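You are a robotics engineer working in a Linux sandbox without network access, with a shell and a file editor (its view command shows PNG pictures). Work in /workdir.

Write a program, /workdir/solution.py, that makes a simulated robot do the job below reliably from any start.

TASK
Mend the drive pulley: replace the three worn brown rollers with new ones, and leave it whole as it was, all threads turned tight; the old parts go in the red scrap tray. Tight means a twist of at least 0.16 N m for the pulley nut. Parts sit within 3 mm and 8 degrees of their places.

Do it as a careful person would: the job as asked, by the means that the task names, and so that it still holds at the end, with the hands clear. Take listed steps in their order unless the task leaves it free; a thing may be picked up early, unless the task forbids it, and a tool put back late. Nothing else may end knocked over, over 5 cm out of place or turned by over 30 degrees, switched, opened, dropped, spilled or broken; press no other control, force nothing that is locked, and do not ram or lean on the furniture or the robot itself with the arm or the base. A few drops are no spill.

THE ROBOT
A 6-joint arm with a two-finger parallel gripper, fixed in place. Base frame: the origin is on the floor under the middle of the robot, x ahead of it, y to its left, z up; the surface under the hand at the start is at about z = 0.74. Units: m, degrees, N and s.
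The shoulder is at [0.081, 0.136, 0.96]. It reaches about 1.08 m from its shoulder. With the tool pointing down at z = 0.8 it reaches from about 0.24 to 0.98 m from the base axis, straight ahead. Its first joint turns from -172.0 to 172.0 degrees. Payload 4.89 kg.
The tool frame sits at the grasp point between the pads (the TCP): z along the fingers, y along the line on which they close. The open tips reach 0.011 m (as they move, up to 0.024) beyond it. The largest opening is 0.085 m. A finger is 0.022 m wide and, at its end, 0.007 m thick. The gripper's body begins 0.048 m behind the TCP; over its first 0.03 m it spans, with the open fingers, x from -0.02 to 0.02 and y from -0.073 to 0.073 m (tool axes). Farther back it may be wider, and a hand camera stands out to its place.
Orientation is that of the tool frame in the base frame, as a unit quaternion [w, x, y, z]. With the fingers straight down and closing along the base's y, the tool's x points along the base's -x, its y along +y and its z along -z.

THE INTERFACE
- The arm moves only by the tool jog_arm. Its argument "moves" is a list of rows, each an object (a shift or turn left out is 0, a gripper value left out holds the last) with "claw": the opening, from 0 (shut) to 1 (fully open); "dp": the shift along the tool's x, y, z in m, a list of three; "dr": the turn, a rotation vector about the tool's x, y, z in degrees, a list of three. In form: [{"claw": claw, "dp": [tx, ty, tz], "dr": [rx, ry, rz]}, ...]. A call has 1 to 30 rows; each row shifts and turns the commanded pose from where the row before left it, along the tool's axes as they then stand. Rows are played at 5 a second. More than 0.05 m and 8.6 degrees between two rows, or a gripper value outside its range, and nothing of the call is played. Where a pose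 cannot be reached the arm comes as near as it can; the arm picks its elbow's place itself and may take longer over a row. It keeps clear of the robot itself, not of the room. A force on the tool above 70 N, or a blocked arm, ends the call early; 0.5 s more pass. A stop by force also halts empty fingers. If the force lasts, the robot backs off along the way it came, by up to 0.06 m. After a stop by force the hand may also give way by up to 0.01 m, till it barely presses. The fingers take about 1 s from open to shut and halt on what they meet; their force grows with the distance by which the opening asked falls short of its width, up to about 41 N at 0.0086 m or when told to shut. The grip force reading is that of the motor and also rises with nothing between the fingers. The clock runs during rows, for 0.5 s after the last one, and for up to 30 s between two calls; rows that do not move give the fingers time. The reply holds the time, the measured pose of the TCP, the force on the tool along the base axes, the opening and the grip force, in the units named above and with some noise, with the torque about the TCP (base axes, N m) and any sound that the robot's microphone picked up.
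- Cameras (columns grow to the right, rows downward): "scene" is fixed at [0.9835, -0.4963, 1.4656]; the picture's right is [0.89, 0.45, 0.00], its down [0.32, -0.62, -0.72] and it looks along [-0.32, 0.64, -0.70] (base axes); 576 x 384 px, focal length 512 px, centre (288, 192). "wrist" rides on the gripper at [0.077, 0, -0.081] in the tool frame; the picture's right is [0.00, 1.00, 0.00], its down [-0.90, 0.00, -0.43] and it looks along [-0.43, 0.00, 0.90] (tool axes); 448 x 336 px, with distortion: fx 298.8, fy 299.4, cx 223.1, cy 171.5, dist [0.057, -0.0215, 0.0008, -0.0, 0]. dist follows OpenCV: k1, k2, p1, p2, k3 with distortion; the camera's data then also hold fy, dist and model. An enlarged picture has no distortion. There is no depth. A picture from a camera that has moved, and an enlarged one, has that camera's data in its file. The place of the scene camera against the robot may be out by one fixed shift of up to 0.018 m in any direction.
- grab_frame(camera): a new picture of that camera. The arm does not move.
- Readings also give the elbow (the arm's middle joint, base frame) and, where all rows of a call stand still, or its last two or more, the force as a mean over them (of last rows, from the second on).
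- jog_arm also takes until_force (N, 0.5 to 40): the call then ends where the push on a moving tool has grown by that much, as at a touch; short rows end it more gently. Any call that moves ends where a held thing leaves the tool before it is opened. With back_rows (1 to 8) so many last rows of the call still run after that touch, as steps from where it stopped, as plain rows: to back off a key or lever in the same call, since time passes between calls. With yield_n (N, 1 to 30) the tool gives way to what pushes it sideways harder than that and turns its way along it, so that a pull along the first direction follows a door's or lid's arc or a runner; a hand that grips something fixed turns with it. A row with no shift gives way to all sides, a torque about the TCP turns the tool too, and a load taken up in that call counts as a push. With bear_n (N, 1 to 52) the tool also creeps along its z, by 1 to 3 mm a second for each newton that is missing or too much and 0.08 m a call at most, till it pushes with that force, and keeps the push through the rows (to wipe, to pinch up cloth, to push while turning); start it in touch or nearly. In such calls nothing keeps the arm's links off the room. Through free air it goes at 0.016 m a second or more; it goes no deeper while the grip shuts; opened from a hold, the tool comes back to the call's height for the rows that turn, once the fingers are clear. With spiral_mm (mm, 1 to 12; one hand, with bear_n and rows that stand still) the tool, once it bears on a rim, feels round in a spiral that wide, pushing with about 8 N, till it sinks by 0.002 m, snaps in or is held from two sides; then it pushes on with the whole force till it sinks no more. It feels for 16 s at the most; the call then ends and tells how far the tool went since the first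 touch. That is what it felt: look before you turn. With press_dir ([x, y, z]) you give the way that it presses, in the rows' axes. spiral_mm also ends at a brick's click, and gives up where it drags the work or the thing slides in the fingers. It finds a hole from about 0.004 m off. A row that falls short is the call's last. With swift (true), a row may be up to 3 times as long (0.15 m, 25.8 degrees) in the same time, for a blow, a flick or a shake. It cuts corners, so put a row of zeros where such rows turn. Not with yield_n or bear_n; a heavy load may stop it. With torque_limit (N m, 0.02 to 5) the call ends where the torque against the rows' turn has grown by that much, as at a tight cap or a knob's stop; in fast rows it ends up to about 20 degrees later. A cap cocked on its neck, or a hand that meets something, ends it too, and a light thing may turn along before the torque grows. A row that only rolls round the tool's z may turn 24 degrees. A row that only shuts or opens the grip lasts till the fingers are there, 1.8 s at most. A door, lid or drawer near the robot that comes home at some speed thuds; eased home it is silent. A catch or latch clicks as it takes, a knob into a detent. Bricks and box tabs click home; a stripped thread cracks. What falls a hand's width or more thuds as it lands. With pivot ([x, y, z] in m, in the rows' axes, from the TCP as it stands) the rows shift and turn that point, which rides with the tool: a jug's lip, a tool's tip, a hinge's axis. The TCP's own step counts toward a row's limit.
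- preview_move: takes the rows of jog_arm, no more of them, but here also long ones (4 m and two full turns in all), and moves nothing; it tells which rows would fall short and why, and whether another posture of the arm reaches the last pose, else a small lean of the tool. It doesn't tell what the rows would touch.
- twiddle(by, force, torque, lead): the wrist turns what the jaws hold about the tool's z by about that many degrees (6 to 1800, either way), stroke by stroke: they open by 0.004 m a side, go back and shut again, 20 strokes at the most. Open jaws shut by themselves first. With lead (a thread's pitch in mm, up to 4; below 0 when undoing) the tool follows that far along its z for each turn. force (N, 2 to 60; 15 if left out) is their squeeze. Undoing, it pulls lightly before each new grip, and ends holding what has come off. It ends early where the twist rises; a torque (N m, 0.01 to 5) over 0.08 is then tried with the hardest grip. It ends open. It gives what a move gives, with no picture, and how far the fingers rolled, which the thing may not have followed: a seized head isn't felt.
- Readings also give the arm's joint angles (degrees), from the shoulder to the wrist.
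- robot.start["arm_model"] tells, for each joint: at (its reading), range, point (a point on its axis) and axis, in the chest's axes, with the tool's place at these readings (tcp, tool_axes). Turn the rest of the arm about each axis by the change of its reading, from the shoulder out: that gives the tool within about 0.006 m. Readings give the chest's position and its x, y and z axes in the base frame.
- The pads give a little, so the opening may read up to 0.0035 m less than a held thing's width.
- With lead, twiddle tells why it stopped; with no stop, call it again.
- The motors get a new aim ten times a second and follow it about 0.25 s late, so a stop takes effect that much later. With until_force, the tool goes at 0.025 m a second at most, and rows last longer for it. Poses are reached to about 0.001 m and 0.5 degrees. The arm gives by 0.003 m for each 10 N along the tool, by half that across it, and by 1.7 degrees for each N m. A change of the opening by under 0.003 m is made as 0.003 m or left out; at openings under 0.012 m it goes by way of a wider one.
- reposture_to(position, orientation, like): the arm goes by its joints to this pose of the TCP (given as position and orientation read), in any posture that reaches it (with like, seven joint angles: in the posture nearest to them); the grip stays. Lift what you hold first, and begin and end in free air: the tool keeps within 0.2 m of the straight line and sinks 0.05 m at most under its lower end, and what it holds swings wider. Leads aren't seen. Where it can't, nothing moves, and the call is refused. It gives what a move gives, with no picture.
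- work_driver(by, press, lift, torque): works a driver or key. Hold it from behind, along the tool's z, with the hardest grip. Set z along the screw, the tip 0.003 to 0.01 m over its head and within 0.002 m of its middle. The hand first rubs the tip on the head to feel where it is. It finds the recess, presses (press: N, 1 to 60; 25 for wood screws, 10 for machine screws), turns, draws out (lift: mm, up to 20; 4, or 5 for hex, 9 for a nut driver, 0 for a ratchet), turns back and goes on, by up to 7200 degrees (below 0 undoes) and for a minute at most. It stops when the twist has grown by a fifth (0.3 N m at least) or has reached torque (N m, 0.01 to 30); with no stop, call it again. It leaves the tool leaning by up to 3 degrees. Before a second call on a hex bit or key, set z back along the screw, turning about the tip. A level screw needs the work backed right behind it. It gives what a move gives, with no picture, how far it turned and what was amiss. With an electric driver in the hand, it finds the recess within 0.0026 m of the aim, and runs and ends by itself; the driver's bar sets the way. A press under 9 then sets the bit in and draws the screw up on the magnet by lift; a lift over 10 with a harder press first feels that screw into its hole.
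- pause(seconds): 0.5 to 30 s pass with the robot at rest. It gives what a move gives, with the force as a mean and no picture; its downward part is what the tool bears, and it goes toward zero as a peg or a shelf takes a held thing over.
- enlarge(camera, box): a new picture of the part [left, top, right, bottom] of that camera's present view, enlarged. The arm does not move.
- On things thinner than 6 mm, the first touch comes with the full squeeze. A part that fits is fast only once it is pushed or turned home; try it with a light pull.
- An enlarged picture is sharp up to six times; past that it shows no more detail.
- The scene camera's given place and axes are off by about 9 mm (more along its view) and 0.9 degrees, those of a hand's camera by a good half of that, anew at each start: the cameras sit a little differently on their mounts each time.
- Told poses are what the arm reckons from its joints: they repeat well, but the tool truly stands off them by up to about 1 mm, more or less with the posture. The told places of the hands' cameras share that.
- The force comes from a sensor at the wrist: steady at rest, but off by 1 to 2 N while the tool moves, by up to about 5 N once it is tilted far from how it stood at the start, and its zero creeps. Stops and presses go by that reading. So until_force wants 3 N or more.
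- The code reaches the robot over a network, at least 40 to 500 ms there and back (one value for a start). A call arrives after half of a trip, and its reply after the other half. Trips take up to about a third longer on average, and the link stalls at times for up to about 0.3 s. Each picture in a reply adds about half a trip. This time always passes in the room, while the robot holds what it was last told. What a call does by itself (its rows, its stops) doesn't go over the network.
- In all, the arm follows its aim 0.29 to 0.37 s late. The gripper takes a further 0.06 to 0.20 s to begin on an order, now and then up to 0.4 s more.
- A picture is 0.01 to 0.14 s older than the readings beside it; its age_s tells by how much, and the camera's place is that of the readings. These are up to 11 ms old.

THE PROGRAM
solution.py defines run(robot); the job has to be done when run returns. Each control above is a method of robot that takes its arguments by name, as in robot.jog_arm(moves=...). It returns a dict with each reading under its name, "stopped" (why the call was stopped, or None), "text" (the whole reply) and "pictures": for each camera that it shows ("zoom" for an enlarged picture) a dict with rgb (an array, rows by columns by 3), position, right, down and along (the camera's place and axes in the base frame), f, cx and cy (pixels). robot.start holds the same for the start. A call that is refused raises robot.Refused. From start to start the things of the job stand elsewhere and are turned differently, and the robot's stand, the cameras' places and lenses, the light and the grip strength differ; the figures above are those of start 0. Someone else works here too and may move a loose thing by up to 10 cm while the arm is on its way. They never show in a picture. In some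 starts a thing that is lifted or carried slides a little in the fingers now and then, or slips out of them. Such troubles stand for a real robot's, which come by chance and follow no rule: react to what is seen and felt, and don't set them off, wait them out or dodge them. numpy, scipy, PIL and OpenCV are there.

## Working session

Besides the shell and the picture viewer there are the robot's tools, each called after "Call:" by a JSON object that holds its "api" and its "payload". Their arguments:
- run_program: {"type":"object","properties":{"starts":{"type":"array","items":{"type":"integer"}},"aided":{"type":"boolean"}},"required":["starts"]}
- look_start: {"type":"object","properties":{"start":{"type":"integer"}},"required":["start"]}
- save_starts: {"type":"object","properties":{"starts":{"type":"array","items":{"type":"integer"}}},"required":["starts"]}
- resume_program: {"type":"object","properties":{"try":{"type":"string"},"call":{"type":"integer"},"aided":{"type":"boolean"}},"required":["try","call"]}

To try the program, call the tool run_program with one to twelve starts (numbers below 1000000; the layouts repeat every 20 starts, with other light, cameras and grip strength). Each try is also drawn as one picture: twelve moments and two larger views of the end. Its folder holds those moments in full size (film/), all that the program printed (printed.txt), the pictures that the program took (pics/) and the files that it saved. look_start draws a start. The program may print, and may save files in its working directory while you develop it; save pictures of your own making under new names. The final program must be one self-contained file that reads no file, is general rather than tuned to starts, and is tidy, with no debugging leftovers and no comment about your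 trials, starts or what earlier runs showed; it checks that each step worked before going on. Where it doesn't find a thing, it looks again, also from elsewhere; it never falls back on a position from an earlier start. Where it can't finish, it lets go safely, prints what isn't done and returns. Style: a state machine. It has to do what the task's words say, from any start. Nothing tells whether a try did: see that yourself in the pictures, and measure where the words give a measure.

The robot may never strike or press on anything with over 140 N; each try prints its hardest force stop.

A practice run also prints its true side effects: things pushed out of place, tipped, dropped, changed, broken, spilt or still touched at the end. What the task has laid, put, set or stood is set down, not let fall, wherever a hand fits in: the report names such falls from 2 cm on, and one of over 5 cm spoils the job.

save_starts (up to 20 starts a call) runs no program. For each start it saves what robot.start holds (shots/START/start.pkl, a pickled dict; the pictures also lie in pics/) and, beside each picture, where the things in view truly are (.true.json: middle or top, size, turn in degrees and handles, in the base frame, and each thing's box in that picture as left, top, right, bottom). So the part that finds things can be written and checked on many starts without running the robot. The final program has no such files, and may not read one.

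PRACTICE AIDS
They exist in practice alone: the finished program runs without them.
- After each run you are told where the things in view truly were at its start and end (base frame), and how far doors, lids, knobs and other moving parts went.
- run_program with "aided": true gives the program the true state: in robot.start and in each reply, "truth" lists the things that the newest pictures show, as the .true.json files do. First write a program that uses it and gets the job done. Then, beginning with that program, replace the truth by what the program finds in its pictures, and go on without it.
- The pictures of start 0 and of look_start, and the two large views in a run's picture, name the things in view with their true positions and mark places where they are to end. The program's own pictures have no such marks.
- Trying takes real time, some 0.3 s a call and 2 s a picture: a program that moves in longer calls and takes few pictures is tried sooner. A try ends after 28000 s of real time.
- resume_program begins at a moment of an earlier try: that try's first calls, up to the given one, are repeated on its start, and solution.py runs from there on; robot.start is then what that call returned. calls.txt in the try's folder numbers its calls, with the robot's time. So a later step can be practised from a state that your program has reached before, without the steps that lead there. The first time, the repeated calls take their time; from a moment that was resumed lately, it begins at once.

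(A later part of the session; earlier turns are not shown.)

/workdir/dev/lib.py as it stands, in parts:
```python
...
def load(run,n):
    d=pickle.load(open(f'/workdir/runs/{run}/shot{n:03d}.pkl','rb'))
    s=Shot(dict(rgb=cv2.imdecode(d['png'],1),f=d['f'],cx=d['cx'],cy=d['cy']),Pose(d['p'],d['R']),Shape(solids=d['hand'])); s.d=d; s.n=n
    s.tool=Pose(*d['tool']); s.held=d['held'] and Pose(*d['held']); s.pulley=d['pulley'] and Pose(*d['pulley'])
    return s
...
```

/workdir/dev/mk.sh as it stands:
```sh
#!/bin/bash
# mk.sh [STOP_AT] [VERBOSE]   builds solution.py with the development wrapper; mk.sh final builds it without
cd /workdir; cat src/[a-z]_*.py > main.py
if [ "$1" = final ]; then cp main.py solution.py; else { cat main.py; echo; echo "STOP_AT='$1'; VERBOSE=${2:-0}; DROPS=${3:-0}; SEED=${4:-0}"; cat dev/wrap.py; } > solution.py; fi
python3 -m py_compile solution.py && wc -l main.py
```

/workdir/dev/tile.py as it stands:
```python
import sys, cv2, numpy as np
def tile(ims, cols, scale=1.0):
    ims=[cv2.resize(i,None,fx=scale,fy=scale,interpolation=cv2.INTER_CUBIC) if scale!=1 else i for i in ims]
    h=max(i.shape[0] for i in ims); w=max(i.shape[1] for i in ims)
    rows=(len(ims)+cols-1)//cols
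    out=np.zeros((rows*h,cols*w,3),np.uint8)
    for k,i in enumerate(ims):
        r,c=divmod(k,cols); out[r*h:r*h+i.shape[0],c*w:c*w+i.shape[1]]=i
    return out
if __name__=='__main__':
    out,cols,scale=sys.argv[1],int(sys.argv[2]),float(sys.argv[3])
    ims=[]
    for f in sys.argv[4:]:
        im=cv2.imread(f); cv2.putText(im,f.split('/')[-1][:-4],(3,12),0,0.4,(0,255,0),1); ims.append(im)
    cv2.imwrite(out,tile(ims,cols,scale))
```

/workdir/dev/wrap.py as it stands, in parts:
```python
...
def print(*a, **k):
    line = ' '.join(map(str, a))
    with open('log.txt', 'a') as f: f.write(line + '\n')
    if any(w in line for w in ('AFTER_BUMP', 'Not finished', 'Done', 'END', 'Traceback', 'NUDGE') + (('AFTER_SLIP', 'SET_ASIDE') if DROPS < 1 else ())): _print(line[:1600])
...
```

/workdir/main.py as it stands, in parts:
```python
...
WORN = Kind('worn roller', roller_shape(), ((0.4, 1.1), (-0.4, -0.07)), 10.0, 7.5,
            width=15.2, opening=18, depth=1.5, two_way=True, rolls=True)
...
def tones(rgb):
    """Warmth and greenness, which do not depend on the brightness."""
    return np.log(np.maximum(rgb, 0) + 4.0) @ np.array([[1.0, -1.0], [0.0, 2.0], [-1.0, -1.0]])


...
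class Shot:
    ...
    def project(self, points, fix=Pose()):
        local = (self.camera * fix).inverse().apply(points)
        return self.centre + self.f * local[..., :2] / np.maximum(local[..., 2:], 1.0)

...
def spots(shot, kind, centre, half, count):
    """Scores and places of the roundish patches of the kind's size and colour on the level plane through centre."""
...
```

```bash
cd /workdir && tail -60 runs/038_start223/log.txt | cut -c1-220; ls runs/038_start223; cat dev/v.sh dev/g.sh
```

```text
    s215 worn roller cov 0.25 at[536.7 -617.4 750.0] d[-1.2 -1.1 2.5] yaw -75.5 axis[-0.26 0.97 -0.00] no truth
    s215 worn roller cov 0.39 at[539.2 -622.6 752.8] d[1.3 -6.3 5.3] yaw -60.2 axis[0.43 -0.82 0.38] no truth
      c216 t403.6 jog4 p[565.9 -611.2 1059.8] j7 100.0 F[-0.4 -1.4 0.9] Tz -0.01 w 84.8 
    s218 worn roller cov 0.47 at[592.7 -600.8 750.1] d[5.0 2.2 2.5] yaw -165.3 axis[0.97 0.25 -0.00] no truth
    s218 worn roller cov 0.49 at[592.6 -600.9 750.1] d[0.2 0.0 -0.0] yaw -165.0 axis[0.97 0.26 -0.02] no truth
    s218 worn roller cov 0.43 at[592.8 -607.0 751.3] d[5.1 -3.9 3.7] yaw -60.0 axis[0.50 -0.80 0.33] no truth
    s218 worn roller cov 0.44 at[592.8 -607.0 750.9] d[0.4 0.0 -0.3] yaw -60.0 axis[0.50 -0.80 0.33] no truth
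    s219 worn roller cov 0.20 at[556.2 -614.5 750.1] d[5.5 -1.4 2.6] yaw -58.7 axis[-0.52 0.86 -0.02] no truth
    s219 worn roller cov 0.24 at[555.1 -616.3 750.8] d[4.4 -3.2 3.3] yaw -58.6 axis[0.38 -0.89 0.24] no truth
      c220 t409.6 jog13 p[470.6 -497.2 1059.9] j7 -119.9 F[0.3 -0.4 0.6] Tz -0.01 w 84.8 
      c222 t414.7 jog13 p[543.2 -521.7 1060.4] j7 99.9 F[-0.5 -1.3 0.9] Tz -0.02 w 84.8 
    s224 worn roller cov 0.47 at[563.2 -507.9 750.1] d[0.4 1.9 2.6] yaw -74.9 axis[-0.26 0.97 -0.00] err[16.2 18.1 -3.9] yaw -30 tilt 90
    s224 worn roller cov 0.47 at[563.2 -507.9 750.2] d[0.3 0.3 0.1] yaw -74.4 axis[-0.27 0.96 -0.00] err[16.2 18.1 -3.8] yaw -30 tilt 90
    s224 worn roller cov 0.42 at[561.4 -504.7 753.2] d[-1.3 5.0 5.7] yaw 119.9 axis[-0.44 0.81 0.39] err[14.4 21.3 -0.8] yaw -30 tilt 90
    s224 worn roller cov 0.43 at[564.9 -502.9 755.7] d[2.3 -0.0 2.5] yaw 119.9 axis[-0.38 0.84 0.39] err[17.9 23.1 1.7] yaw -30 tilt 90
    s225 worn roller cov 0.28 at[534.2 -516.0 750.0] d[5.1 2.2 2.5] yaw -30.8 axis[-0.86 0.51 -0.01] err[-12.8 10.0 -4.0] yaw -30 tilt 90
    s225 worn roller cov 0.38 at[535.1 -522.7 753.1] d[6.0 -4.6 5.6] yaw -29.9 axis[0.86 -0.38 0.34] err[-11.9 3.3 -0.9] yaw -30 tilt 90
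      c226 t419.5 jog8 p[576.7 -277.3 1060.2] j7 100.3 F[0.2 -1.0 0.2] Tz -0.02 w 84.8 
    s228 worn roller cov 0.85 at[589.9 -301.1 750.5] d[0.5 -2.5 2.9] yaw -90.0 axis[-0.00 1.00 -0.03] no truth
    s228 worn roller cov 0.83 at[590.0 -300.9 751.1] d[-0.2 0.2 0.6] yaw -89.7 axis[-0.01 1.00 -0.03] no truth
    s228 worn roller cov 0.64 at[590.4 -301.1 754.0] d[1.0 -2.5 6.5] yaw -90.0 axis[0.04 -0.94 0.35] no truth
    s228 worn roller cov 0.65 at[590.5 -301.0 754.5] d[0.6 -0.3 0.5] yaw -90.0 axis[0.04 -0.94 0.35] no truth
    s229 worn roller cov 0.89 at[590.0 -256.9 750.5] d[-1.1 -3.8 3.0] yaw -89.9 axis[0.00 1.00 -0.01] no truth
    s229 worn roller cov 0.86 at[590.1 -256.8 751.1] d[0.5 -0.2 0.6] yaw -89.8 axis[-0.00 1.00 -0.01] no truth
    s229 worn roller cov 0.54 at[591.4 -258.4 763.9] d[0.3 -5.3 16.3] yaw 179.9 axis[-0.92 0.03 0.39] no truth
    s229 worn roller cov 0.48 at[592.3 -258.2 768.6] d[0.4 0.5 4.7] yaw 179.8 axis[-0.91 0.01 0.42] no truth
      c230 t424.8 jog10 p[513.4 -623.4 1058.5] j7 99.9 F[-0.1 -0.8 0.0] Tz -0.02 w 84.8 
    s232 worn roller cov 0.42 at[520.9 -623.2 750.0] d[3.4 -1.8 2.5] yaw -73.8 axis[-0.28 0.96 -0.00] no truth
    s232 worn roller cov 0.42 at[521.0 -623.3 750.1] d[-0.0 -0.6 0.0] yaw -73.1 axis[-0.29 0.96 -0.01] no truth
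    s232 worn roller cov 0.48 at[515.2 -622.2 750.8] d[-2.3 -0.8 3.2] yaw -150.0 axis[-0.81 -0.46 0.35] no truth
    s232 worn roller cov 0.46 at[514.9 -622.3 749.4] d[-0.2 -0.4 -1.4] yaw -150.0 axis[-0.81 -0.46 0.35] no truth
    s233 worn roller cov 0.20 at[508.3 -580.7 750.1] d[0.9 1.9 2.6] yaw 106.2 axis[-0.28 0.96 0.00] err[-6.7 -42.7 -3.9] yaw -60 tilt 90
    s233 worn roller cov 0.45 at[502.8 -578.5 752.8] d[-4.6 4.2 5.3] yaw -150.0 axis[-0.82 -0.46 0.34] err[-12.2 -40.5 -1.2] yaw -60 tilt 90
    s233 worn roller cov 0.38 at[504.9 -581.6 752.9] d[0.7 -1.9 0.1] yaw -149.9 axis[-0.84 -0.45 0.31] err[-10.1 -43.6 -1.1] yaw -60 tilt 90
      c235 t430.5 jog5 p[492.7 -515.7 1060.4] j7 100.2 F[0.0 -0.7 0.3] Tz -0.01 w 84.8 
    s237 worn roller cov 0.41 at[493.1 -527.4 750.1] d[2.1 1.5 2.5] yaw -72.7 axis[-0.30 0.95 -0.01] err[-21.9 10.6 -3.9] yaw -60 tilt 90
    s237 worn roller cov 0.45 at[492.8 -527.5 750.1] d[-0.0 -0.0 0.0] yaw -72.6 axis[-0.30 0.95 -0.02] err[-22.2 10.5 -3.9] yaw -60 tilt 90
    s237 worn roller cov 0.45 at[484.4 -525.5 752.0] d[-6.6 3.4 4.5] yaw 180.0 axis[-0.81 -0.00 0.59] err[-30.6 12.5 -2.0] yaw -60 tilt 90
    s237 worn roller cov 0.41 at[484.7 -525.4 753.4] d[0.1 0.0 1.4] yaw 179.9 axis[-0.79 0.03 0.61] err[-30.3 12.6 -0.6] yaw -60 tilt 90
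    s238 worn roller cov 0.28 at[523.5 -516.7 750.0] d[-6.2 2.1 2.5] yaw -89.7 axis[-0.00 1.00 -0.01] err[8.5 21.3 -4.0] yaw -60 tilt 90
    s238 worn roller cov 0.38 at[526.5 -525.9 752.3] d[-3.2 -7.1 4.8] yaw -149.9 axis[-0.76 -0.45 0.46] err[11.5 12.1 -1.7] yaw -60 tilt 90
      c239 t434.6 jog4 p[545.4 -515.8 1059.9] j7 99.9 F[-0.4 -0.6 0.7] Tz -0.02 w 84.8 
    s241 worn roller cov 0.47 at[567.6 -510.4 750.0] d[4.7 -1.6 2.5] yaw 13.9 axis[0.97 0.24 0.01] err[20.6 15.6 -4.0] yaw -30 tilt 90
    s241 worn roller cov 0.35 at[570.3 -508.7 750.1] d[1.9 0.1 0.1] yaw 16.3 axis[0.96 0.29 0.01] err[23.3 17.3 -3.9] yaw -30 tilt 90
    s241 worn roller cov 0.44 at[564.9 -503.3 751.4] d[2.0 5.5 3.9] yaw 89.7 axis[-0.04 0.95 0.29] err[17.9 22.7 -2.6] yaw -30 tilt 90
    s241 worn roller cov 0.42 at[563.4 -503.9 752.0] d[0.2 0.1 0.6] yaw 90.0 axis[-0.06 0.95 0.32] err[16.4 22.1 -2.0] yaw -30 tilt 90
    s242 worn roller cov 0.39 at[530.9 -520.5 750.0] d[1.7 -3.3 2.5] yaw -30.9 axis[-0.86 0.52 -0.00] err[-16.1 5.5 -4.0] yaw -30 tilt 90
    s242 worn roller cov 0.38 at[526.9 -512.0 754.5] d[-2.3 5.1 7.0] yaw 89.8 axis[0.07 0.93 0.36] err[-20.1 14.0 0.5] yaw -30 tilt 90
      c243 t438.2 jog3 p[541.6 -501.1 1059.9] j7 99.9 F[0.4 -0.6 0.9] Tz -0.01 w 84.8 
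    s245 worn roller cov 0.43 at[567.1 -510.5 750.1] d[4.2 -1.6 2.5] yaw -165.3 axis[0.97 0.25 -0.01] err[20.1 15.5 -3.9] yaw -30 tilt 90
    s245 worn roller cov 0.46 at[567.1 -510.5 750.1] d[0.2 0.0 0.0] yaw -164.9 axis[0.97 0.26 -0.01] err[20.1 15.5 -3.9] yaw -30 tilt 90
    s245 worn roller cov 0.35 at[563.2 -503.4 753.8] d[0.3 5.5 6.3] yaw 89.8 axis[-0.05 0.95 0.31] err[16.2 22.6 -0.2] yaw -30 tilt 90
    s246 worn roller cov 0.28 at[523.0 -515.6 750.2] d[-6.2 1.8 2.7] yaw -91.0 axis[0.02 1.00 -0.01] err[8.0 22.4 -3.8] yaw -60 tilt 90
    s246 worn roller cov 0.37 at[528.9 -521.3 751.9] d[-0.3 -4.0 4.4] yaw -150.1 axis[-0.79 -0.52 0.32] err[-18.1 4.7 -2.1] yaw -30 tilt 90
438s c246 GIVE_UP worn roller to the tray w 84.8 z 1059.9 roll 100 F 0.9 T -0.01
Not finished: the worn roller is nowhere to be seen.
Stages not done: change the rollers; close the pulley and tighten its nut
Steps left of the first of them: worn roller to the tray; new roller to the pulley; new roller to the pulley; new roller to the pulley
      c247 t441.7 jog1 p[541.6 -501.1 1059.9] j7 99.9 F[0.3 -0.2 0.7] Tz -0.01 w 84.8 
END t 441.7 bench 740.02 calls 247
bare.png
calls.txt
film
film.png
log.txt
pics
printed.txt
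shot001.pkl
shot003.pkl
shot005.pkl
shot007.pkl
shot009.pkl
shot011.pkl
shot013.pkl
shot015.pkl
shot017.pkl
shot022.pkl
shot077.pkl
shot080.pkl
shot090.pkl
shot093.pkl
shot103.pkl
shot106.pkl
shot108.pkl
shot109.pkl
shot111.pkl
shot120.pkl
shot122.pkl
shot128.pkl
shot134.pkl
shot137.pkl
shot143.pkl
shot148.pkl
shot149.pkl
shot150.pkl
shot152.pkl
shot158.pkl
shot164.pkl
shot167.pkl
shot176.pkl
shot177.pkl
shot179.pkl
shot181.pkl
shot182.pkl
shot183.pkl
shot185.pkl
shot186.pkl
shot187.pkl
shot189.pkl
shot190.pkl
shot191.pkl
shot193.pkl
shot195.pkl
shot196.pkl
shot197.pkl
shot199.pkl
shot200.pkl
shot201.pkl
shot203.pkl
shot204.pkl
shot205.pkl
shot207.pkl
shot209.pkl
shot210.pkl
shot211.pkl
shot213.pkl
shot214.pkl
shot215.pkl
shot217.pkl
shot218.pkl
shot219.pkl
shot221.pkl
shot223.pkl
shot224.pkl
shot225.pkl
shot227.pkl
shot228.pkl
shot229.pkl
shot231.pkl
shot232.pkl
shot233.pkl
shot234.pkl
shot236.pkl
shot237.pkl
shot238.pkl
shot240.pkl
shot241.pkl
shot242.pkl
shot244.pkl
shot245.pkl
shot246.pkl
solution.py
#!/bin/bash
# v.sh run from_call to_call [jogs]
awk -v a=$2 -v b=$3 '{ if (match($0,/^[0-9]+s c[0-9]+/)) { s=substr($0,RSTART,RLENGTH); sub(/.*c/,"",s); c=s+0 } if (c>=a && c<=b) print }' /workdir/runs/$1/log.txt | { if [ -z "$4" ]; then grep -v -E "^      c[0-9]+ t"; else cat; fi; } | sed -E 's/ F [-0-9.]+ T [-0-9.]+$//; s/ d\[[^]]*\]//; s/the commanded pose.*//; s/the force on the tool changed.*/touch/' | cut -c1-150
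#!/bin/bash
# g.sh run from to : grasp-level summary
/workdir/dev/v.sh $1 $2 $3 jogs | grep -E "joint|GRASP|NUDGE|feel|AFTER|SET_|CARRY|GIVE|RELEASE|ALIGN|FIT_IN|jog1 |SOUND" | sed -E 's/ (worn|new) roller to the (tray|pulley)//; s/ yaw [-0-9.]+ axis/ ax/; s/^ +c[0-9]+ t[0-9.]+ jog1 p.* w ([0-9.]+).*/      w \1/; s/ off\[.*//; s/SOUND.*/SOUND/' | awk '/^      w|feel|SOUND/{printf " |%s",$0; next}{printf "\n%s",$0}' | sed -E 's/ +/ /g'; echo
```

```bash
cd /workdir && dev/v.sh 038_start223 165 215 jogs | grep -v -E "^    s[0-9]+ " | cut -c1-170; cat dev/show.py | head -40
```

```text
345s c167 GRASP worn roller to the tray w 18.4 z 859.8 roll 32
      c168 t348.0 jog9 p[495.2 -449.6 825.2] j7 32.6 F[0.0 -0.3 0.6] Tz 0.0 w 18.4 
      c169 t350.3 jog8 p[494.7 -449.4 808.5] j7 32.7 F[0.3 -0.4 0.3] Tz 0.0 w 18.4 
    feel left None off[-0.4 0.0 -0.2] F 0.3
      c170 t351.6 jog1 p[494.7 -449.4 808.6] j7 32.7 F[0.3 -0.3 0.3] Tz -0.01 w 14.8 
352s c170 CARRY worn roller to the tray w 14.8 z 808.6 roll 33
      c171 t352.9 jog3 p[494.7 -448.9 878.1] j7 32.7 F[0.0 -0.1 0.0] Tz -0.02 w 14.8 
      c173 t355.7 jog12 p[494.9 -449.1 905.5] j7 32.8 F[0.1 -0.5 0.7] Tz -0.01 w 0.0 SIMULATED drop at row 2 of 12
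      c174 t356.6 jog1 p[494.9 -449.1 905.5] j7 32.8 F[0.2 -0.6 0.5] Tz -0.01 w 0.0 
357s c174 AFTER_SLIP worn roller to the tray w 0.0 z 905.5 roll 33
357s c174 LOCATE worn roller to the tray w 0.0 z 905.5 roll 33
      c175 t358.5 jog6 p[446.5 -470.9 876.4] j7 99.9 F[0.3 -0.6 0.7] Tz -0.01 w 84.8 
      c178 t363.6 jog12 p[467.0 -407.2 1059.8] j7 -0.2 F[0.0 -0.3 0.5] Tz -0.02 w 84.8 
      c180 t366.0 jog7 p[541.4 -520.2 1059.2] j7 99.8 F[0.1 -0.3 0.4] Tz -0.01 w 84.8 
      c184 t369.3 jog4 p[519.5 -598.1 1060.3] j7 100.3 F[-0.1 -0.2 0.4] Tz -0.01 w 84.8 
      c188 t373.1 jog5 p[506.2 -503.6 1060.2] j7 99.8 F[-0.1 -0.4 0.3] Tz -0.01 w 84.8 
      c192 t377.4 jog7 p[467.3 -406.7 1059.9] j7 0.2 F[-0.5 -0.7 0.7] Tz -0.01 w 84.8 
      c194 t380.9 jog7 p[502.3 -627.5 1059.7] j7 99.8 F[0.1 -0.1 0.7] Tz -0.02 w 84.8 
      c198 t384.2 jog3 p[519.3 -598.6 1060.0] j7 100.1 F[-0.3 -0.4 0.0] Tz -0.02 w 84.8 
      c202 t388.2 jog4 p[569.6 -610.8 1059.9] j7 100.1 F[-0.5 -0.6 -0.1] Tz -0.01 w 84.8 
      c206 t392.3 jog6 p[546.9 -449.5 1060.4] j7 119.9 F[-0.2 -0.5 0.6] Tz -0.02 w 84.8 
      c208 t395.4 jog4 p[541.2 -518.7 1059.7] j7 100.1 F[0.1 -0.1 0.5] Tz -0.01 w 84.8 
      c212 t399.3 jog5 p[499.0 -627.2 1060.3] j7 99.9 F[-0.5 0.0 0.3] Tz -0.02 w 84.8 
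      c216 t403.6 jog4 p[565.9 -611.2 1059.8] j7 100.0 F[-0.4 -1.4 0.9] Tz -0.01 w 84.8 
      c220 t409.6 jog13 p[470.6 -497.2 1059.9] j7 -119.9 F[0.3 -0.4 0.6] Tz -0.01 w 84.8 
      c222 t414.7 jog13 p[543.2 -521.7 1060.4] j7 99.9 F[-0.5 -1.3 0.9] Tz -0.02 w 84.8 
      c226 t419.5 jog8 p[576.7 -277.3 1060.2] j7 100.3 F[0.2 -1.0 0.2] Tz -0.02 w 84.8 
      c230 t424.8 jog10 p[513.4 -623.4 1058.5] j7 99.9 F[-0.1 -0.8 0.0] Tz -0.02 w 84.8 
      c235 t430.5 jog5 p[492.7 -515.7 1060.4] j7 100.2 F[0.0 -0.7 0.3] Tz -0.01 w 84.8 
      c239 t434.6 jog4 p[545.4 -515.8 1059.9] j7 99.9 F[-0.4 -0.6 0.7] Tz -0.02 w 84.8 
      c243 t438.2 jog3 p[541.6 -501.1 1059.9] j7 99.9 F[0.4 -0.6 0.9] Tz -0.01 w 84.8 
from lib import *
# show.py cols scale run:n,n,n run:n ...
cols,k=int(sys.argv[1]),float(sys.argv[2]); ims=[]
for a in sys.argv[3:]:
    run,ns=a.split(':'); have=numbers(run)
    for n in ns.split(','):
        n=min(have,key=lambda m:abs(m-int(n))); ims.append(draw(load(run,n),[],k,label=run[4:]))
cv2.imwrite('/workdir/dev/o.png',tile(ims,cols))
```

```bash
cd /workdir && python3 dev/show.py 3 1 038_start223:176,179,181,197,199,207 2>&1 | tail -3; grep -n "^    s" runs/038_start223/log.txt | awk '{print $2}' | uniq | tr '\n' ' '
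```

```text
s5 s9 s11 s17 s7 s13 s15 s9 s11 s17 s7 s13 s15 s17 s22 s77 s80 s90 s93 s103 s109 s111 s120 s128 s134 s137 s143 s148 s149 s150 s149 s158 s164 s167 s176 s177 s182 s183 s186 s187 s190 s191 s196 s197 s200 s201 s204 s205 s210 s211 s214 s215 s218 s219 s224 s225 s228 s229 s232 s233 s237 s238 s241 s242 s245 s246 
```

View /workdir/dev/o.png

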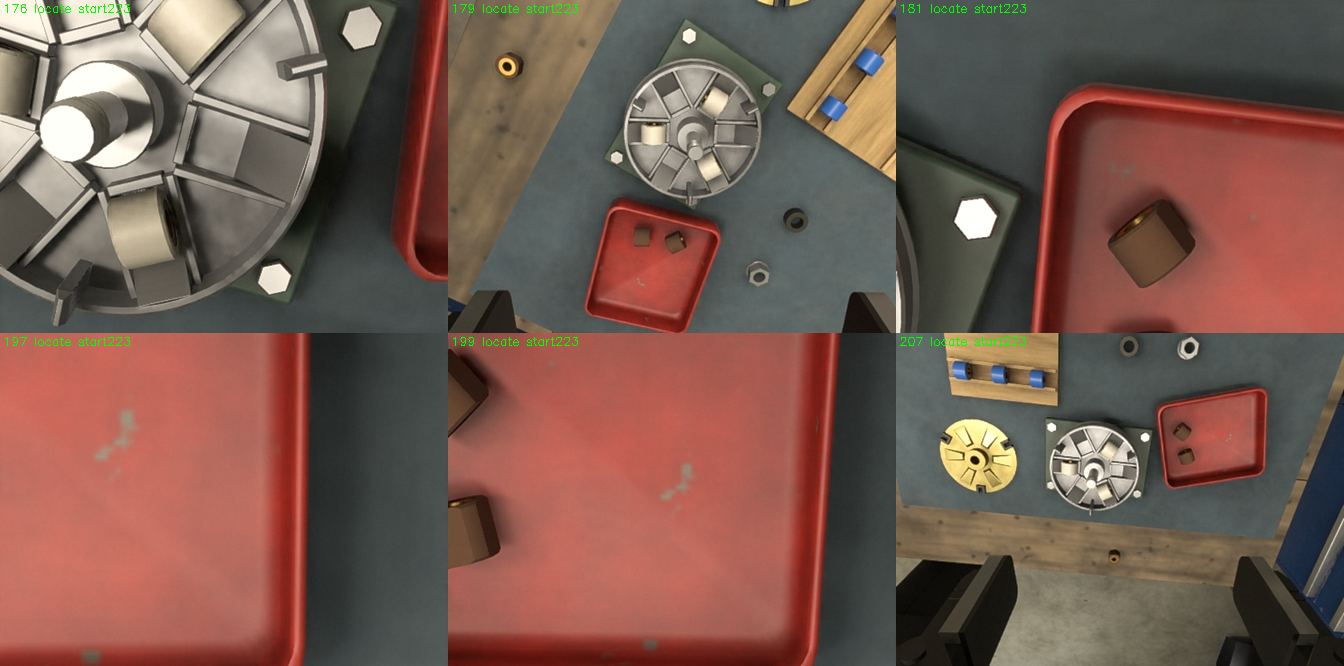

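```bash
cd /workdir && python3 dev/show.py 2 1 038_start223:193,207,221,234 2>&1 | tail -3; cp dev/o.png dev/o2.png;  python3 dev/show.py 3 1 038_start223:176,179,181,197,199,207; cat dev/lib.py | head -60
```

```text
import sys,pickle,json,glob,os,time,numpy as np,cv2
PARTS=sorted(glob.glob('/workdir/'+os.environ.get('SRC','src')+'/[a-z]_*.py'))
exec(compile(''.join(open(f).read() for f in PARTS),'/workdir/main.py','exec'))
if 'SRC' not in os.environ: open('/workdir/main.py','w').write(''.join(open(f).read() for f in PARTS))
from tile import tile
KINDS={k.name:k for k in (NUT,SPACER,PLATE,WORN,NEW,SOUND,TRAY,PULLEY)}
TN={'worn brown roller':WORN,'new blue roller':NEW,'red scrap tray':TRAY,'pulley nut':NUT,'spacer ring':SPACER,'ramp plate':PLATE,'white roller':SOUND}
def load(run,n):
    d=pickle.load(open(f'/workdir/runs/{run}/shot{n:03d}.pkl','rb'))
    s=Shot(dict(rgb=cv2.imdecode(d['png'],1),f=d['f'],cx=d['cx'],cy=d['cy']),Pose(d['p'],d['R']),Shape(solids=d['hand'])); s.d=d; s.n=n
    s.tool=Pose(*d['tool']); s.held=d['held'] and Pose(*d['held']); s.pulley=d['pulley'] and Pose(*d['pulley'])
    return s
def numbers(run): return sorted(int(os.path.basename(f)[4:-4]) for f in glob.glob(f'/workdir/runs/{run}/shot*.pkl'))
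def draw(shot,items=(),k=1.0,hiders=Shape(),label=''):
    im=cv2.resize(shot.rgb[...,::-1].astype(np.uint8),None,fx=k,fy=k,interpolation=cv2.INTER_CUBIC if k>1 else cv2.INTER_AREA)
    for (shape,pose),col in zip(items,[(0,255,0),(255,0,255),(0,255,255),(255,255,0)]*5):
        for u,v in (shot.outline(shape,pose,hiders)[1]+.5)*k-.5: cv2.circle(im,(int(u*16),int(v*16)),16,col,-1,cv2.LINE_AA,4)
    cv2.putText(im,f"{shot.n} {shot.d['state']} {label}",(3,12),0,0.4,(0,255,0),1)
    return im
def truths(shot,name): return [t for t in shot.d['truth'] if t['name']==name and 'centre' in t]
```

```bash
cd /workdir/dev && cat ../src/b_parts.py | sed -n 1,141p
```

```text
# --------------------------------------------------------------------------------------------------------- the things

BENCH = 740.0           # rough height of the bench; the true one is felt
PITCH = 1.25            # of the pulley nut's right-hand thread
THREAD_LENGTH = 7.6     # from where the nut rests on the thread's end to its seat
TIGHT = 0.16            # N m
TIGHTEN_TO = 0.28       # N m
SHAFT_TOP = 94.2        # this and the following heights count from the bench
RIM_TOP = 50.2
RIM_RADIUS = 54.6
POCKET_RADIUS = 31.0
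POCKET_HEIGHT = 46.0
TRAY_FLOOR = 4.0


@dataclass
class Kind:
    """What a sort of part looks like and how it is held.  Its frame has z along its axis and lies in its middle."""
    name: str
    shape: Shape
    colour: tuple           # ranges of its warmth and greenness
    radius: float
    half: float             # half of its length along the axis
    period: float = 0.0     # turn about the axis after which it looks the same; 0 if it is round
    width: float = 0.0      # between the fingers
    opening: float = 0.0    # of the fingers on their way to it
    depth: float = 0.0      # by which the fingertips reach past its middle
    seat: float = 0.0       # height of its middle on the pulley
    two_way: bool = False   # its two ends are alike
    rolls: bool = False     # it is fitted with its axis level, and held by its ends


def nut_shape():
    corners = polygon(6, 11.0, 30)
    ribs = join(line((*corner, -4.5), (*corner, 6.0)) for corner in corners)
    hexagon = prism(corners, -6.5, 6.5) + path(corners + corners[:1], 6.5) + ribs
    return hexagon + cylinder(12.0, -6.5, -5.0).plain() + ring(11.9, -5.8) + ring(6.27, 6.5) + ring(6.27, -6.5)


def plate_shape():
    fork = [(39.6, -6.2), (52, -6.2), (52, -2.75), (43.2, -2.75), (43.2, 2.75), (52, 2.75), (52, 6.2), (39.6, 6.2)]
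    guide = block((39.6, 52), (-6.2, 6.2), (-7.2, -0.4)) + path(fork + fork[:1], -0.4)
    hub = cylinder(13.6, -4.7, 7.2) + ring(13.6, 7.2) + ring(6.4, 7.2)
    return cylinder(51.6, -7.2, -4.7).plain() + ring(51.6, -4.7) + hub + guide.around(3, 30)


def roller_shape():
    ends = join(ring(9.45, end) + ring(6.8, end) + ring(3.9, end) for end in (-7.4, 7.4))
    return cylinder(10.0, -7.4, 7.4) + ends


def tray_shape():
    half = join(line((-50, y, 13.7), (50, y, 13.7)) for y in (52.5, 55))
    half += join(line((x, -40, 13.7), (x, 40, 13.7)) for x in (62.5, 65))
    half += block((-65, 65), (52.5, 55), (-14, 13.7)) + block((62.5, 65), (-55, 55), (-14, 13.7))
    return half.around(2) + block((-65, 65), (-55, 55), (-14, -10))


def housing_shape():
    """The open pulley, in a frame on the bench whose x axis runs through a pocket."""
    rim = ring(RIM_RADIUS, RIM_TOP) + ring(52.2, RIM_TOP) + block((52, 54.2), (-7.1, 7.1), (0, RIM_TOP)).around(24)
    fin = block((44.6, 54), (-2, 2), (0, 66))
    shaft = cylinder(12.1, 0, 56).plain() + ring(12.1, 56) + cylinder(5, 0, SHAFT_TOP).plain() + ring(5, SHAFT_TOP)
    return cylinder(54, 0, 43).plain() + cylinder(6, 0, 91.5).plain() + rim + fin.around(3, 30) + shaft


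GREY = ((-0.05, 0.45), (-0.12, 0.15))
NUT = Kind('pulley nut', nut_shape(), GREY, 12.0, 6.5, period=60, width=18.8, opening=32, depth=2.8, seat=89.5)
SPACER = Kind('spacer ring', disc(10.9, -6, 6) + ring(6.4, -6) + ring(6.4, 6), GREY, 11.0, 6.0,
              width=21.3, opening=34, depth=3.5, seat=77.0, two_way=True)
PLATE = Kind('ramp plate', plate_shape(), ((0.45, 1.2), (0.36, 0.9)), 52.0, 7.2,
             period=120, width=26.8, opening=37, depth=2.0, seat=63.7)
WORN = Kind('worn roller', roller_shape(), ((0.4, 1.1), (-0.4, -0.07)), 10.0, 7.5,
            width=15.2, opening=18, depth=1.5, two_way=True, rolls=True)
NEW = Kind('new roller', roller_shape(), ((-2.0, -0.5), (-0.35, 0.2)), 10.0, 7.5,
           width=15.2, opening=24, depth=1.5, two_way=True, rolls=True)
SOUND = Kind('white roller', roller_shape(), GREY, 10.0, 7.5,
             width=15.2, opening=18, depth=1.5, two_way=True, rolls=True)
TRAY = Kind('scrap tray', tray_shape(), ((0.6, 2.0), (-2.0, -0.55)), 60.0, 14.0, period=180)
HOUSING = housing_shape()


def whole_pulley():
    """The closed pulley, in the ramp plate's frame, with those edges of the nut that do not depend on its turn."""
    stack = SPACER.shape.at(Pose(Z * SPACER.seat)) + (disc(12, -6.5, -5).plain() + ring(11.9, -5.8) + ring(6.27, 6.5)
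                                                     + cylinder(10.2, -6.5, 6.5).plain()).at(Pose(Z * NUT.seat))
    rim = ring(RIM_RADIUS, RIM_TOP) + ring(52.2, RIM_TOP) + cylinder(RIM_RADIUS, 0, RIM_TOP).plain()
    return PLATE.shape + (stack + rim).at(Pose(-Z * PLATE.seat))


PULLEY = Kind('drive pulley', whole_pulley(), PLATE.colour, PLATE.radius, PLATE.half, period=120)


def spins(kind):
    """Turns about its own axis, finely enough spaced for a fit to begin from."""
    step = 15 if kind.radius < 20 else 2.5
    return [turn(Z * spin) for spin in np.arange(-kind.period / 2, kind.period / 2 + 1, step)]


def tilted(tilts, step, limit=360):
    return [turn(Z * yaw) @ turn(Y * tilt) for tilt in tilts for yaw in range(0, limit, step)]


def resting_turns(kind):
    """The orientations in which a thing of that kind may lie on a level surface."""
    if kind.radius > 20:
        return spins(kind)
    if kind.two_way:
        return spins(kind) + tilted([90], 15, 180)
    return spins(kind) + [turn(X * 180) @ R for R in spins(kind)] + tilted([100], 15)


def leaning_turns(kind):
    """The orientations in which it may lean against something."""
    return spins(kind) + tilted([15, 30, 45, 60] if kind.radius > 20 else [25, 50, 70], 30)


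def all_turns(kind):
    """Orientations whose axes are spread evenly over all directions that can be told apart."""
    tilts = range(0, 91 if kind.two_way else 181, 15)
    return [R for tilt in tilts for R in tilted([tilt], 360 // max(1, round(24 * math.sin(math.radians(tilt)))))]


def misfit(kind, axis):
    """The angle by which a part with its axis in that direction is off the way it is fitted."""
    angle = angle_between(axis, Z)
    return abs(angle - 90) if kind.rolls else min(angle, 180 - angle) if kind.two_way else angle


def topple_angle(kind):
    """The misfit up to which a part that is let go falls back to the way it is fitted."""
    angle = math.degrees(math.atan2(kind.radius, kind.half))
    return 90 - angle if kind.rolls else angle


def rest_height(kind, R):
    """How far the middle of a thing so turned lies above its lowest point."""
    upright = abs(R[2, 2])
    return kind.half * upright + kind.radius * math.sqrt(max(0.0, 1 - upright ** 2))
```

```bash
cd /workdir/dev && cat > t223.py <<'EOF'
from lib import *
run='038_start223'
for n,half in (179,140),(193,400),(207,400),(221,400),(234,500):
    s=load(run,n)
    c=np.array([495,-449,740+WORN.half+4.]) if n!=234 else np.append(s.pulley.p[:2],740+WORN.half+4)
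    print(n,[(round(float(a),3),p[:2].round().tolist()) for a,p in spots(s,WORN,c,half,14)])
    px=s.project(np.array([341,-459,752.]))
    u,v=px.round().astype(int)
    if 5<u<s.size[0]-5 and 5<v<s.size[1]-5:
        print('  px',px, 'tones',tones(s.rgb[v-6:v+7:3,u]).round(2).tolist())
EOF
python3 t223.py
```

```text
179 [(0.42, [517.0, -542.0]), (0.385, [547.0, -529.0]), (0.05, [562.0, -511.0]), (0.025, [540.0, -589.0]), (0.016, [588.0, -342.0]), (0.014, [527.0, -496.0]), (0.014, [502.0, -394.0]), (0.013, [385.0, -476.0]), (0.012, [533.0, -444.0]), (0.011, [385.0, -497.0]), (0.01, [385.0, -416.0]), (0.01, [368.0, -521.0])]
  px [60.27514443 66.61304779] tones [[0.71, 0.38], [2.28, 1.47], [1.29, 0.5], [2.96, 2.09], [0.86, 0.44]]
193 [(0.535, [547.0, -529.0]), (0.509, [517.0, -542.0]), (0.078, [522.0, -622.0]), (0.065, [540.0, -591.0]), (0.052, [590.0, -602.0]), (0.043, [562.0, -512.0]), (0.034, [478.0, -702.0]), (0.032, [387.0, -349.0]), (0.03, [592.0, -259.0]), (0.03, [675.0, -702.0]), (0.03, [343.0, -452.0]), (0.029, [592.0, -269.0]), (0.028, [722.0, -702.0]), (0.028, [310.0, -701.0])]
  px [116.3534373   72.00324223] tones [[0.78, 0.29], [1.13, 0.62], [1.52, 0.73], [0.97, 0.53], [0.87, 0.32]]
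207 [(0.407, [513.0, -541.0]), (0.379, [545.0, -529.0]), (0.233, [562.0, -509.0]), (0.225, [520.0, -621.0]), (0.177, [587.0, -602.0]), (0.143, [537.0, -616.0]), (0.115, [592.0, -266.0]), (0.104, [530.0, -519.0]), (0.095, [492.0, -531.0]), (0.066, [563.0, -609.0]), (0.048, [542.0, -592.0]), (0.044, [497.0, -549.0]), (0.042, [580.0, -567.0]), (0.039, [388.0, -354.0])]
  px [218.04268434 224.48636909] tones [[0.86, 0.11], [0.88, 0.13], [0.97, 0.4], [2.58, 1.51], [0.77, 0.21]]
221 [(0.416, [515.0, -539.0]), (0.292, [565.0, -514.0]), (0.259, [547.0, -527.0]), (0.148, [592.0, -262.0]), (0.135, [533.0, -616.0]), (0.135, [568.0, -531.0]), (0.128, [528.0, -522.0]), (0.112, [593.0, -307.0]), (0.108, [590.0, -602.0]), (0.092, [540.0, -594.0]), (0.066, [592.0, -352.0]), (0.059, [580.0, -574.0]), (0.052, [573.0, -551.0]), (0.039, [318.0, -246.0])]
  px [332.37374436  58.20515426] tones [[0.86, 0.25], [0.57, 0.41], [2.4, 1.27], [2.53, 1.93], [0.62, 0.35]]
234 [(0.238, [513.0, -509.0]), (0.231, [565.0, -507.0]), (0.196, [562.0, -492.0]), (0.185, [585.0, -577.0]), (0.17, [547.0, -494.0]), (0.165, [587.0, -237.0]), (0.133, [907.0, -270.0]), (0.116, [337.0, -445.0]), (0.111, [588.0, -325.0]), (0.097, [503.0, -430.0]), (0.095, [568.0, -532.0]), (0.089, [588.0, -280.0]), (0.082, [577.0, -550.0]), (0.066, [887.0, -279.0])]
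  px [171.73305201 293.41247929] tones [[1.18, -0.37], [0.3, 0.08], [0.37, 0.1], [0.33, 0.09], [0.33, 0.1]]
```

```bash
cd /workdir && dev/v.sh 038_start222 60 400 | grep -v -E "^    s[0-9]+ " | cut -c1-150 | awk 'NR<70'; cat dev/mkres.sh
```

```text
166s c61 UNSCREW pulley nut to the mat w 18.9 z 858.7 roll 134
178s c67 UNSCREW pulley nut to the mat w 18.9 z 858.0 roll 134
184s c70 CARRY pulley nut to the mat w 18.9 z 863.0 roll -166
189s c72 SET_DOWN pulley nut to the mat w 18.9 z 795.9 roll -7
    feel left 0.1 off[0.1 0.1 0.1] F 0.3
194s c74 RELEASE pulley nut to the mat w 18.9 z 767.9 roll -8
196s c77 LOCATE spacer ring to the mat w 28.1 z 797.6 roll -8
196s c77 APPROACH spacer ring to the mat w 28.1 z 797.6 roll -8
200s c80 GRASP spacer ring to the mat w 34.0 z 868.2 roll 0
    feel left None off[-0.0 0.1 0.1] F 0.1
205s c83 CARRY spacer ring to the mat w 21.9 z 837.7 roll -0
212s c87 AFTER_SLIP spacer ring to the mat w 0.0 z 794.9 roll 1
212s c87 LOCATE spacer ring to the mat w 0.0 z 794.9 roll 1
215s c90 APPROACH spacer ring to the mat w 85.2 z 875.9 roll 100
    joint at[488.6 -450.6 745.8] yaw 29.6 axis[-0.02 0.02 1.00] err[-0.4 -0.6 -0.2] yaw -91 tilt 0 cov 0.92
218s c92 GRASP spacer ring to the mat w 34.3 z 796.5 roll 2
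    feel left None off[-0.4 -0.3 0.4] F 0.1
224s c95 CARRY spacer ring to the mat w 21.9 z 766.8 roll 1
228s c97 SET_DOWN spacer ring to the mat w 21.9 z 795.0 roll 1
    feel left -0.6 off[0.1 -0.1 -0.6] F 0.5
232s c99 RELEASE spacer ring to the mat w 21.9 z 766.8 roll 1
234s c102 LOCATE ramp plate to the mat w 30.8 z 797.2 roll 1
234s c102 APPROACH ramp plate to the mat w 30.8 z 797.2 roll 1
238s c105 GRASP ramp plate to the mat w 36.7 z 860.7 roll 0
    feel left None off[-0.1 0.0 -0.1] F 0.3
243s c108 CARRY ramp plate to the mat w 28.1 z 825.6 roll 0
250s c112 AFTER_SLIP ramp plate to the mat w 0.0 z 876.7 roll 11
250s c112 LOCATE ramp plate to the mat w 0.0 z 876.7 roll 11
252s c114 APPROACH ramp plate to the mat w 85.2 z 936.6 roll 100
    joint at[708.3 -526.5 746.9] yaw 29.8 axis[0.01 0.01 1.00] err[-93.7 -6.5 -0.1] yaw -90 tilt 0 cov 0.02
256s c116 LOCATE ramp plate to the mat w 37.6 z 798.6 roll 12
261s c120 APPROACH ramp plate to the mat w 85.2 z 936.1 roll -100
    joint at[802.7 -520.2 747.6] yaw 29.7 axis[0.00 0.00 1.00] err[0.7 -0.2 0.6] yaw -90 tilt 0 cov 0.95
268s c122 GRASP ramp plate to the mat w 37.6 z 798.7 roll 17
    feel left None off[0.4 -0.0 0.0] F 0.2
273s c125 CARRY ramp plate to the mat w 28.1 z 769.4 roll 17
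278s c127 SET_DOWN ramp plate to the mat w 28.1 z 797.2 roll 12
    feel left 0.4 off[0.1 -0.6 0.4] F -1.6
282s c129 RELEASE ramp plate to the mat w 28.1 z 769.7 roll 11
285s c132 INSPECT  w 37.2 z 799.5 roll 11
291s c138 LOCATE worn roller to the tray w 85.2 z 1060.4 roll 10
291s c138 APPROACH worn roller to the tray w 85.2 z 1060.4 roll 10
296s c140 GRASP worn roller to the tray w 18.4 z 860.7 roll -87
    feel left None off[-0.2 0.3 -0.1] F 0.1
303s c143 CARRY worn roller to the tray w 14.8 z 808.9 roll -88
312s c147 SET_DOWN worn roller to the tray w 14.8 z 804.8 roll -2
    feel left -0.2 off[0.2 0.5 -0.2] F 0.6
316s c149 RELEASE worn roller to the tray w 14.8 z 776.7 roll -2
319s c152 LOCATE worn roller to the tray w 24.0 z 807.1 roll -2
319s c152 APPROACH worn roller to the tray w 24.0 z 807.1 roll -2
322s c155 GRASP worn roller to the tray w 18.0 z 860.4 roll -31
    feel left None off[0.0 -0.4 -0.1] F 0.1
329s c158 CARRY worn roller to the tray w 15.1 z 808.7 roll -32
338s c162 SET_DOWN worn roller to the tray w 14.8 z 805.1 roll 27
    feel left -0.1 off[-0.2 -0.0 -0.1] F 0.7
342s c164 RELEASE worn roller to the tray w 14.8 z 776.6 roll 27
345s c167 LOCATE worn roller to the tray w 24.0 z 806.4 roll 27
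345s c167 APPROACH worn roller to the tray w 24.0 z 806.4 roll 27
349s c170 GRASP worn roller to the tray w 18.0 z 860.4 roll 29
    feel left None off[0.1 0.4 -0.6] F 0.0
355s c173 CARRY worn roller to the tray w 14.8 z 808.2 roll 29
361s c177 AFTER_SLIP worn roller to the tray w 0.0 z 931.7 roll 28
361s c177 LOCATE worn roller to the tray w 0.0 z 931.7 roll 28
374s c188 APPROACH worn roller to the tray w 85.2 z 876.5 roll 100
    joint at[619.6 -757.9 753.8] yaw -127.2 axis[0.65 0.76 -0.00] err[-0.4 0.1 -0.2] yaw -40 tilt 90 cov 0.92
378s c190 GRASP worn roller to the tray w 18.0 z 804.1 roll -22
    feel hold cost 225 room 6.3 w 15.2 depth 1.5
    feel left None off[-0.4 -0.2 -0.2] F 0.0
384s c193 CARRY worn roller to the tray w 14.8 z 775.6 roll -22
#!/bin/bash
# mkres.sh RUN SHOT NUDGES
cd /workdir; dev/mk.sh ${4:-none} 1 0 0 >/dev/null; { echo "RESUME='/workdir/runs/$1/shot$2.pkl'; NUDGES=${3:-0}"; cat dev/res.py; } >> solution.py
```

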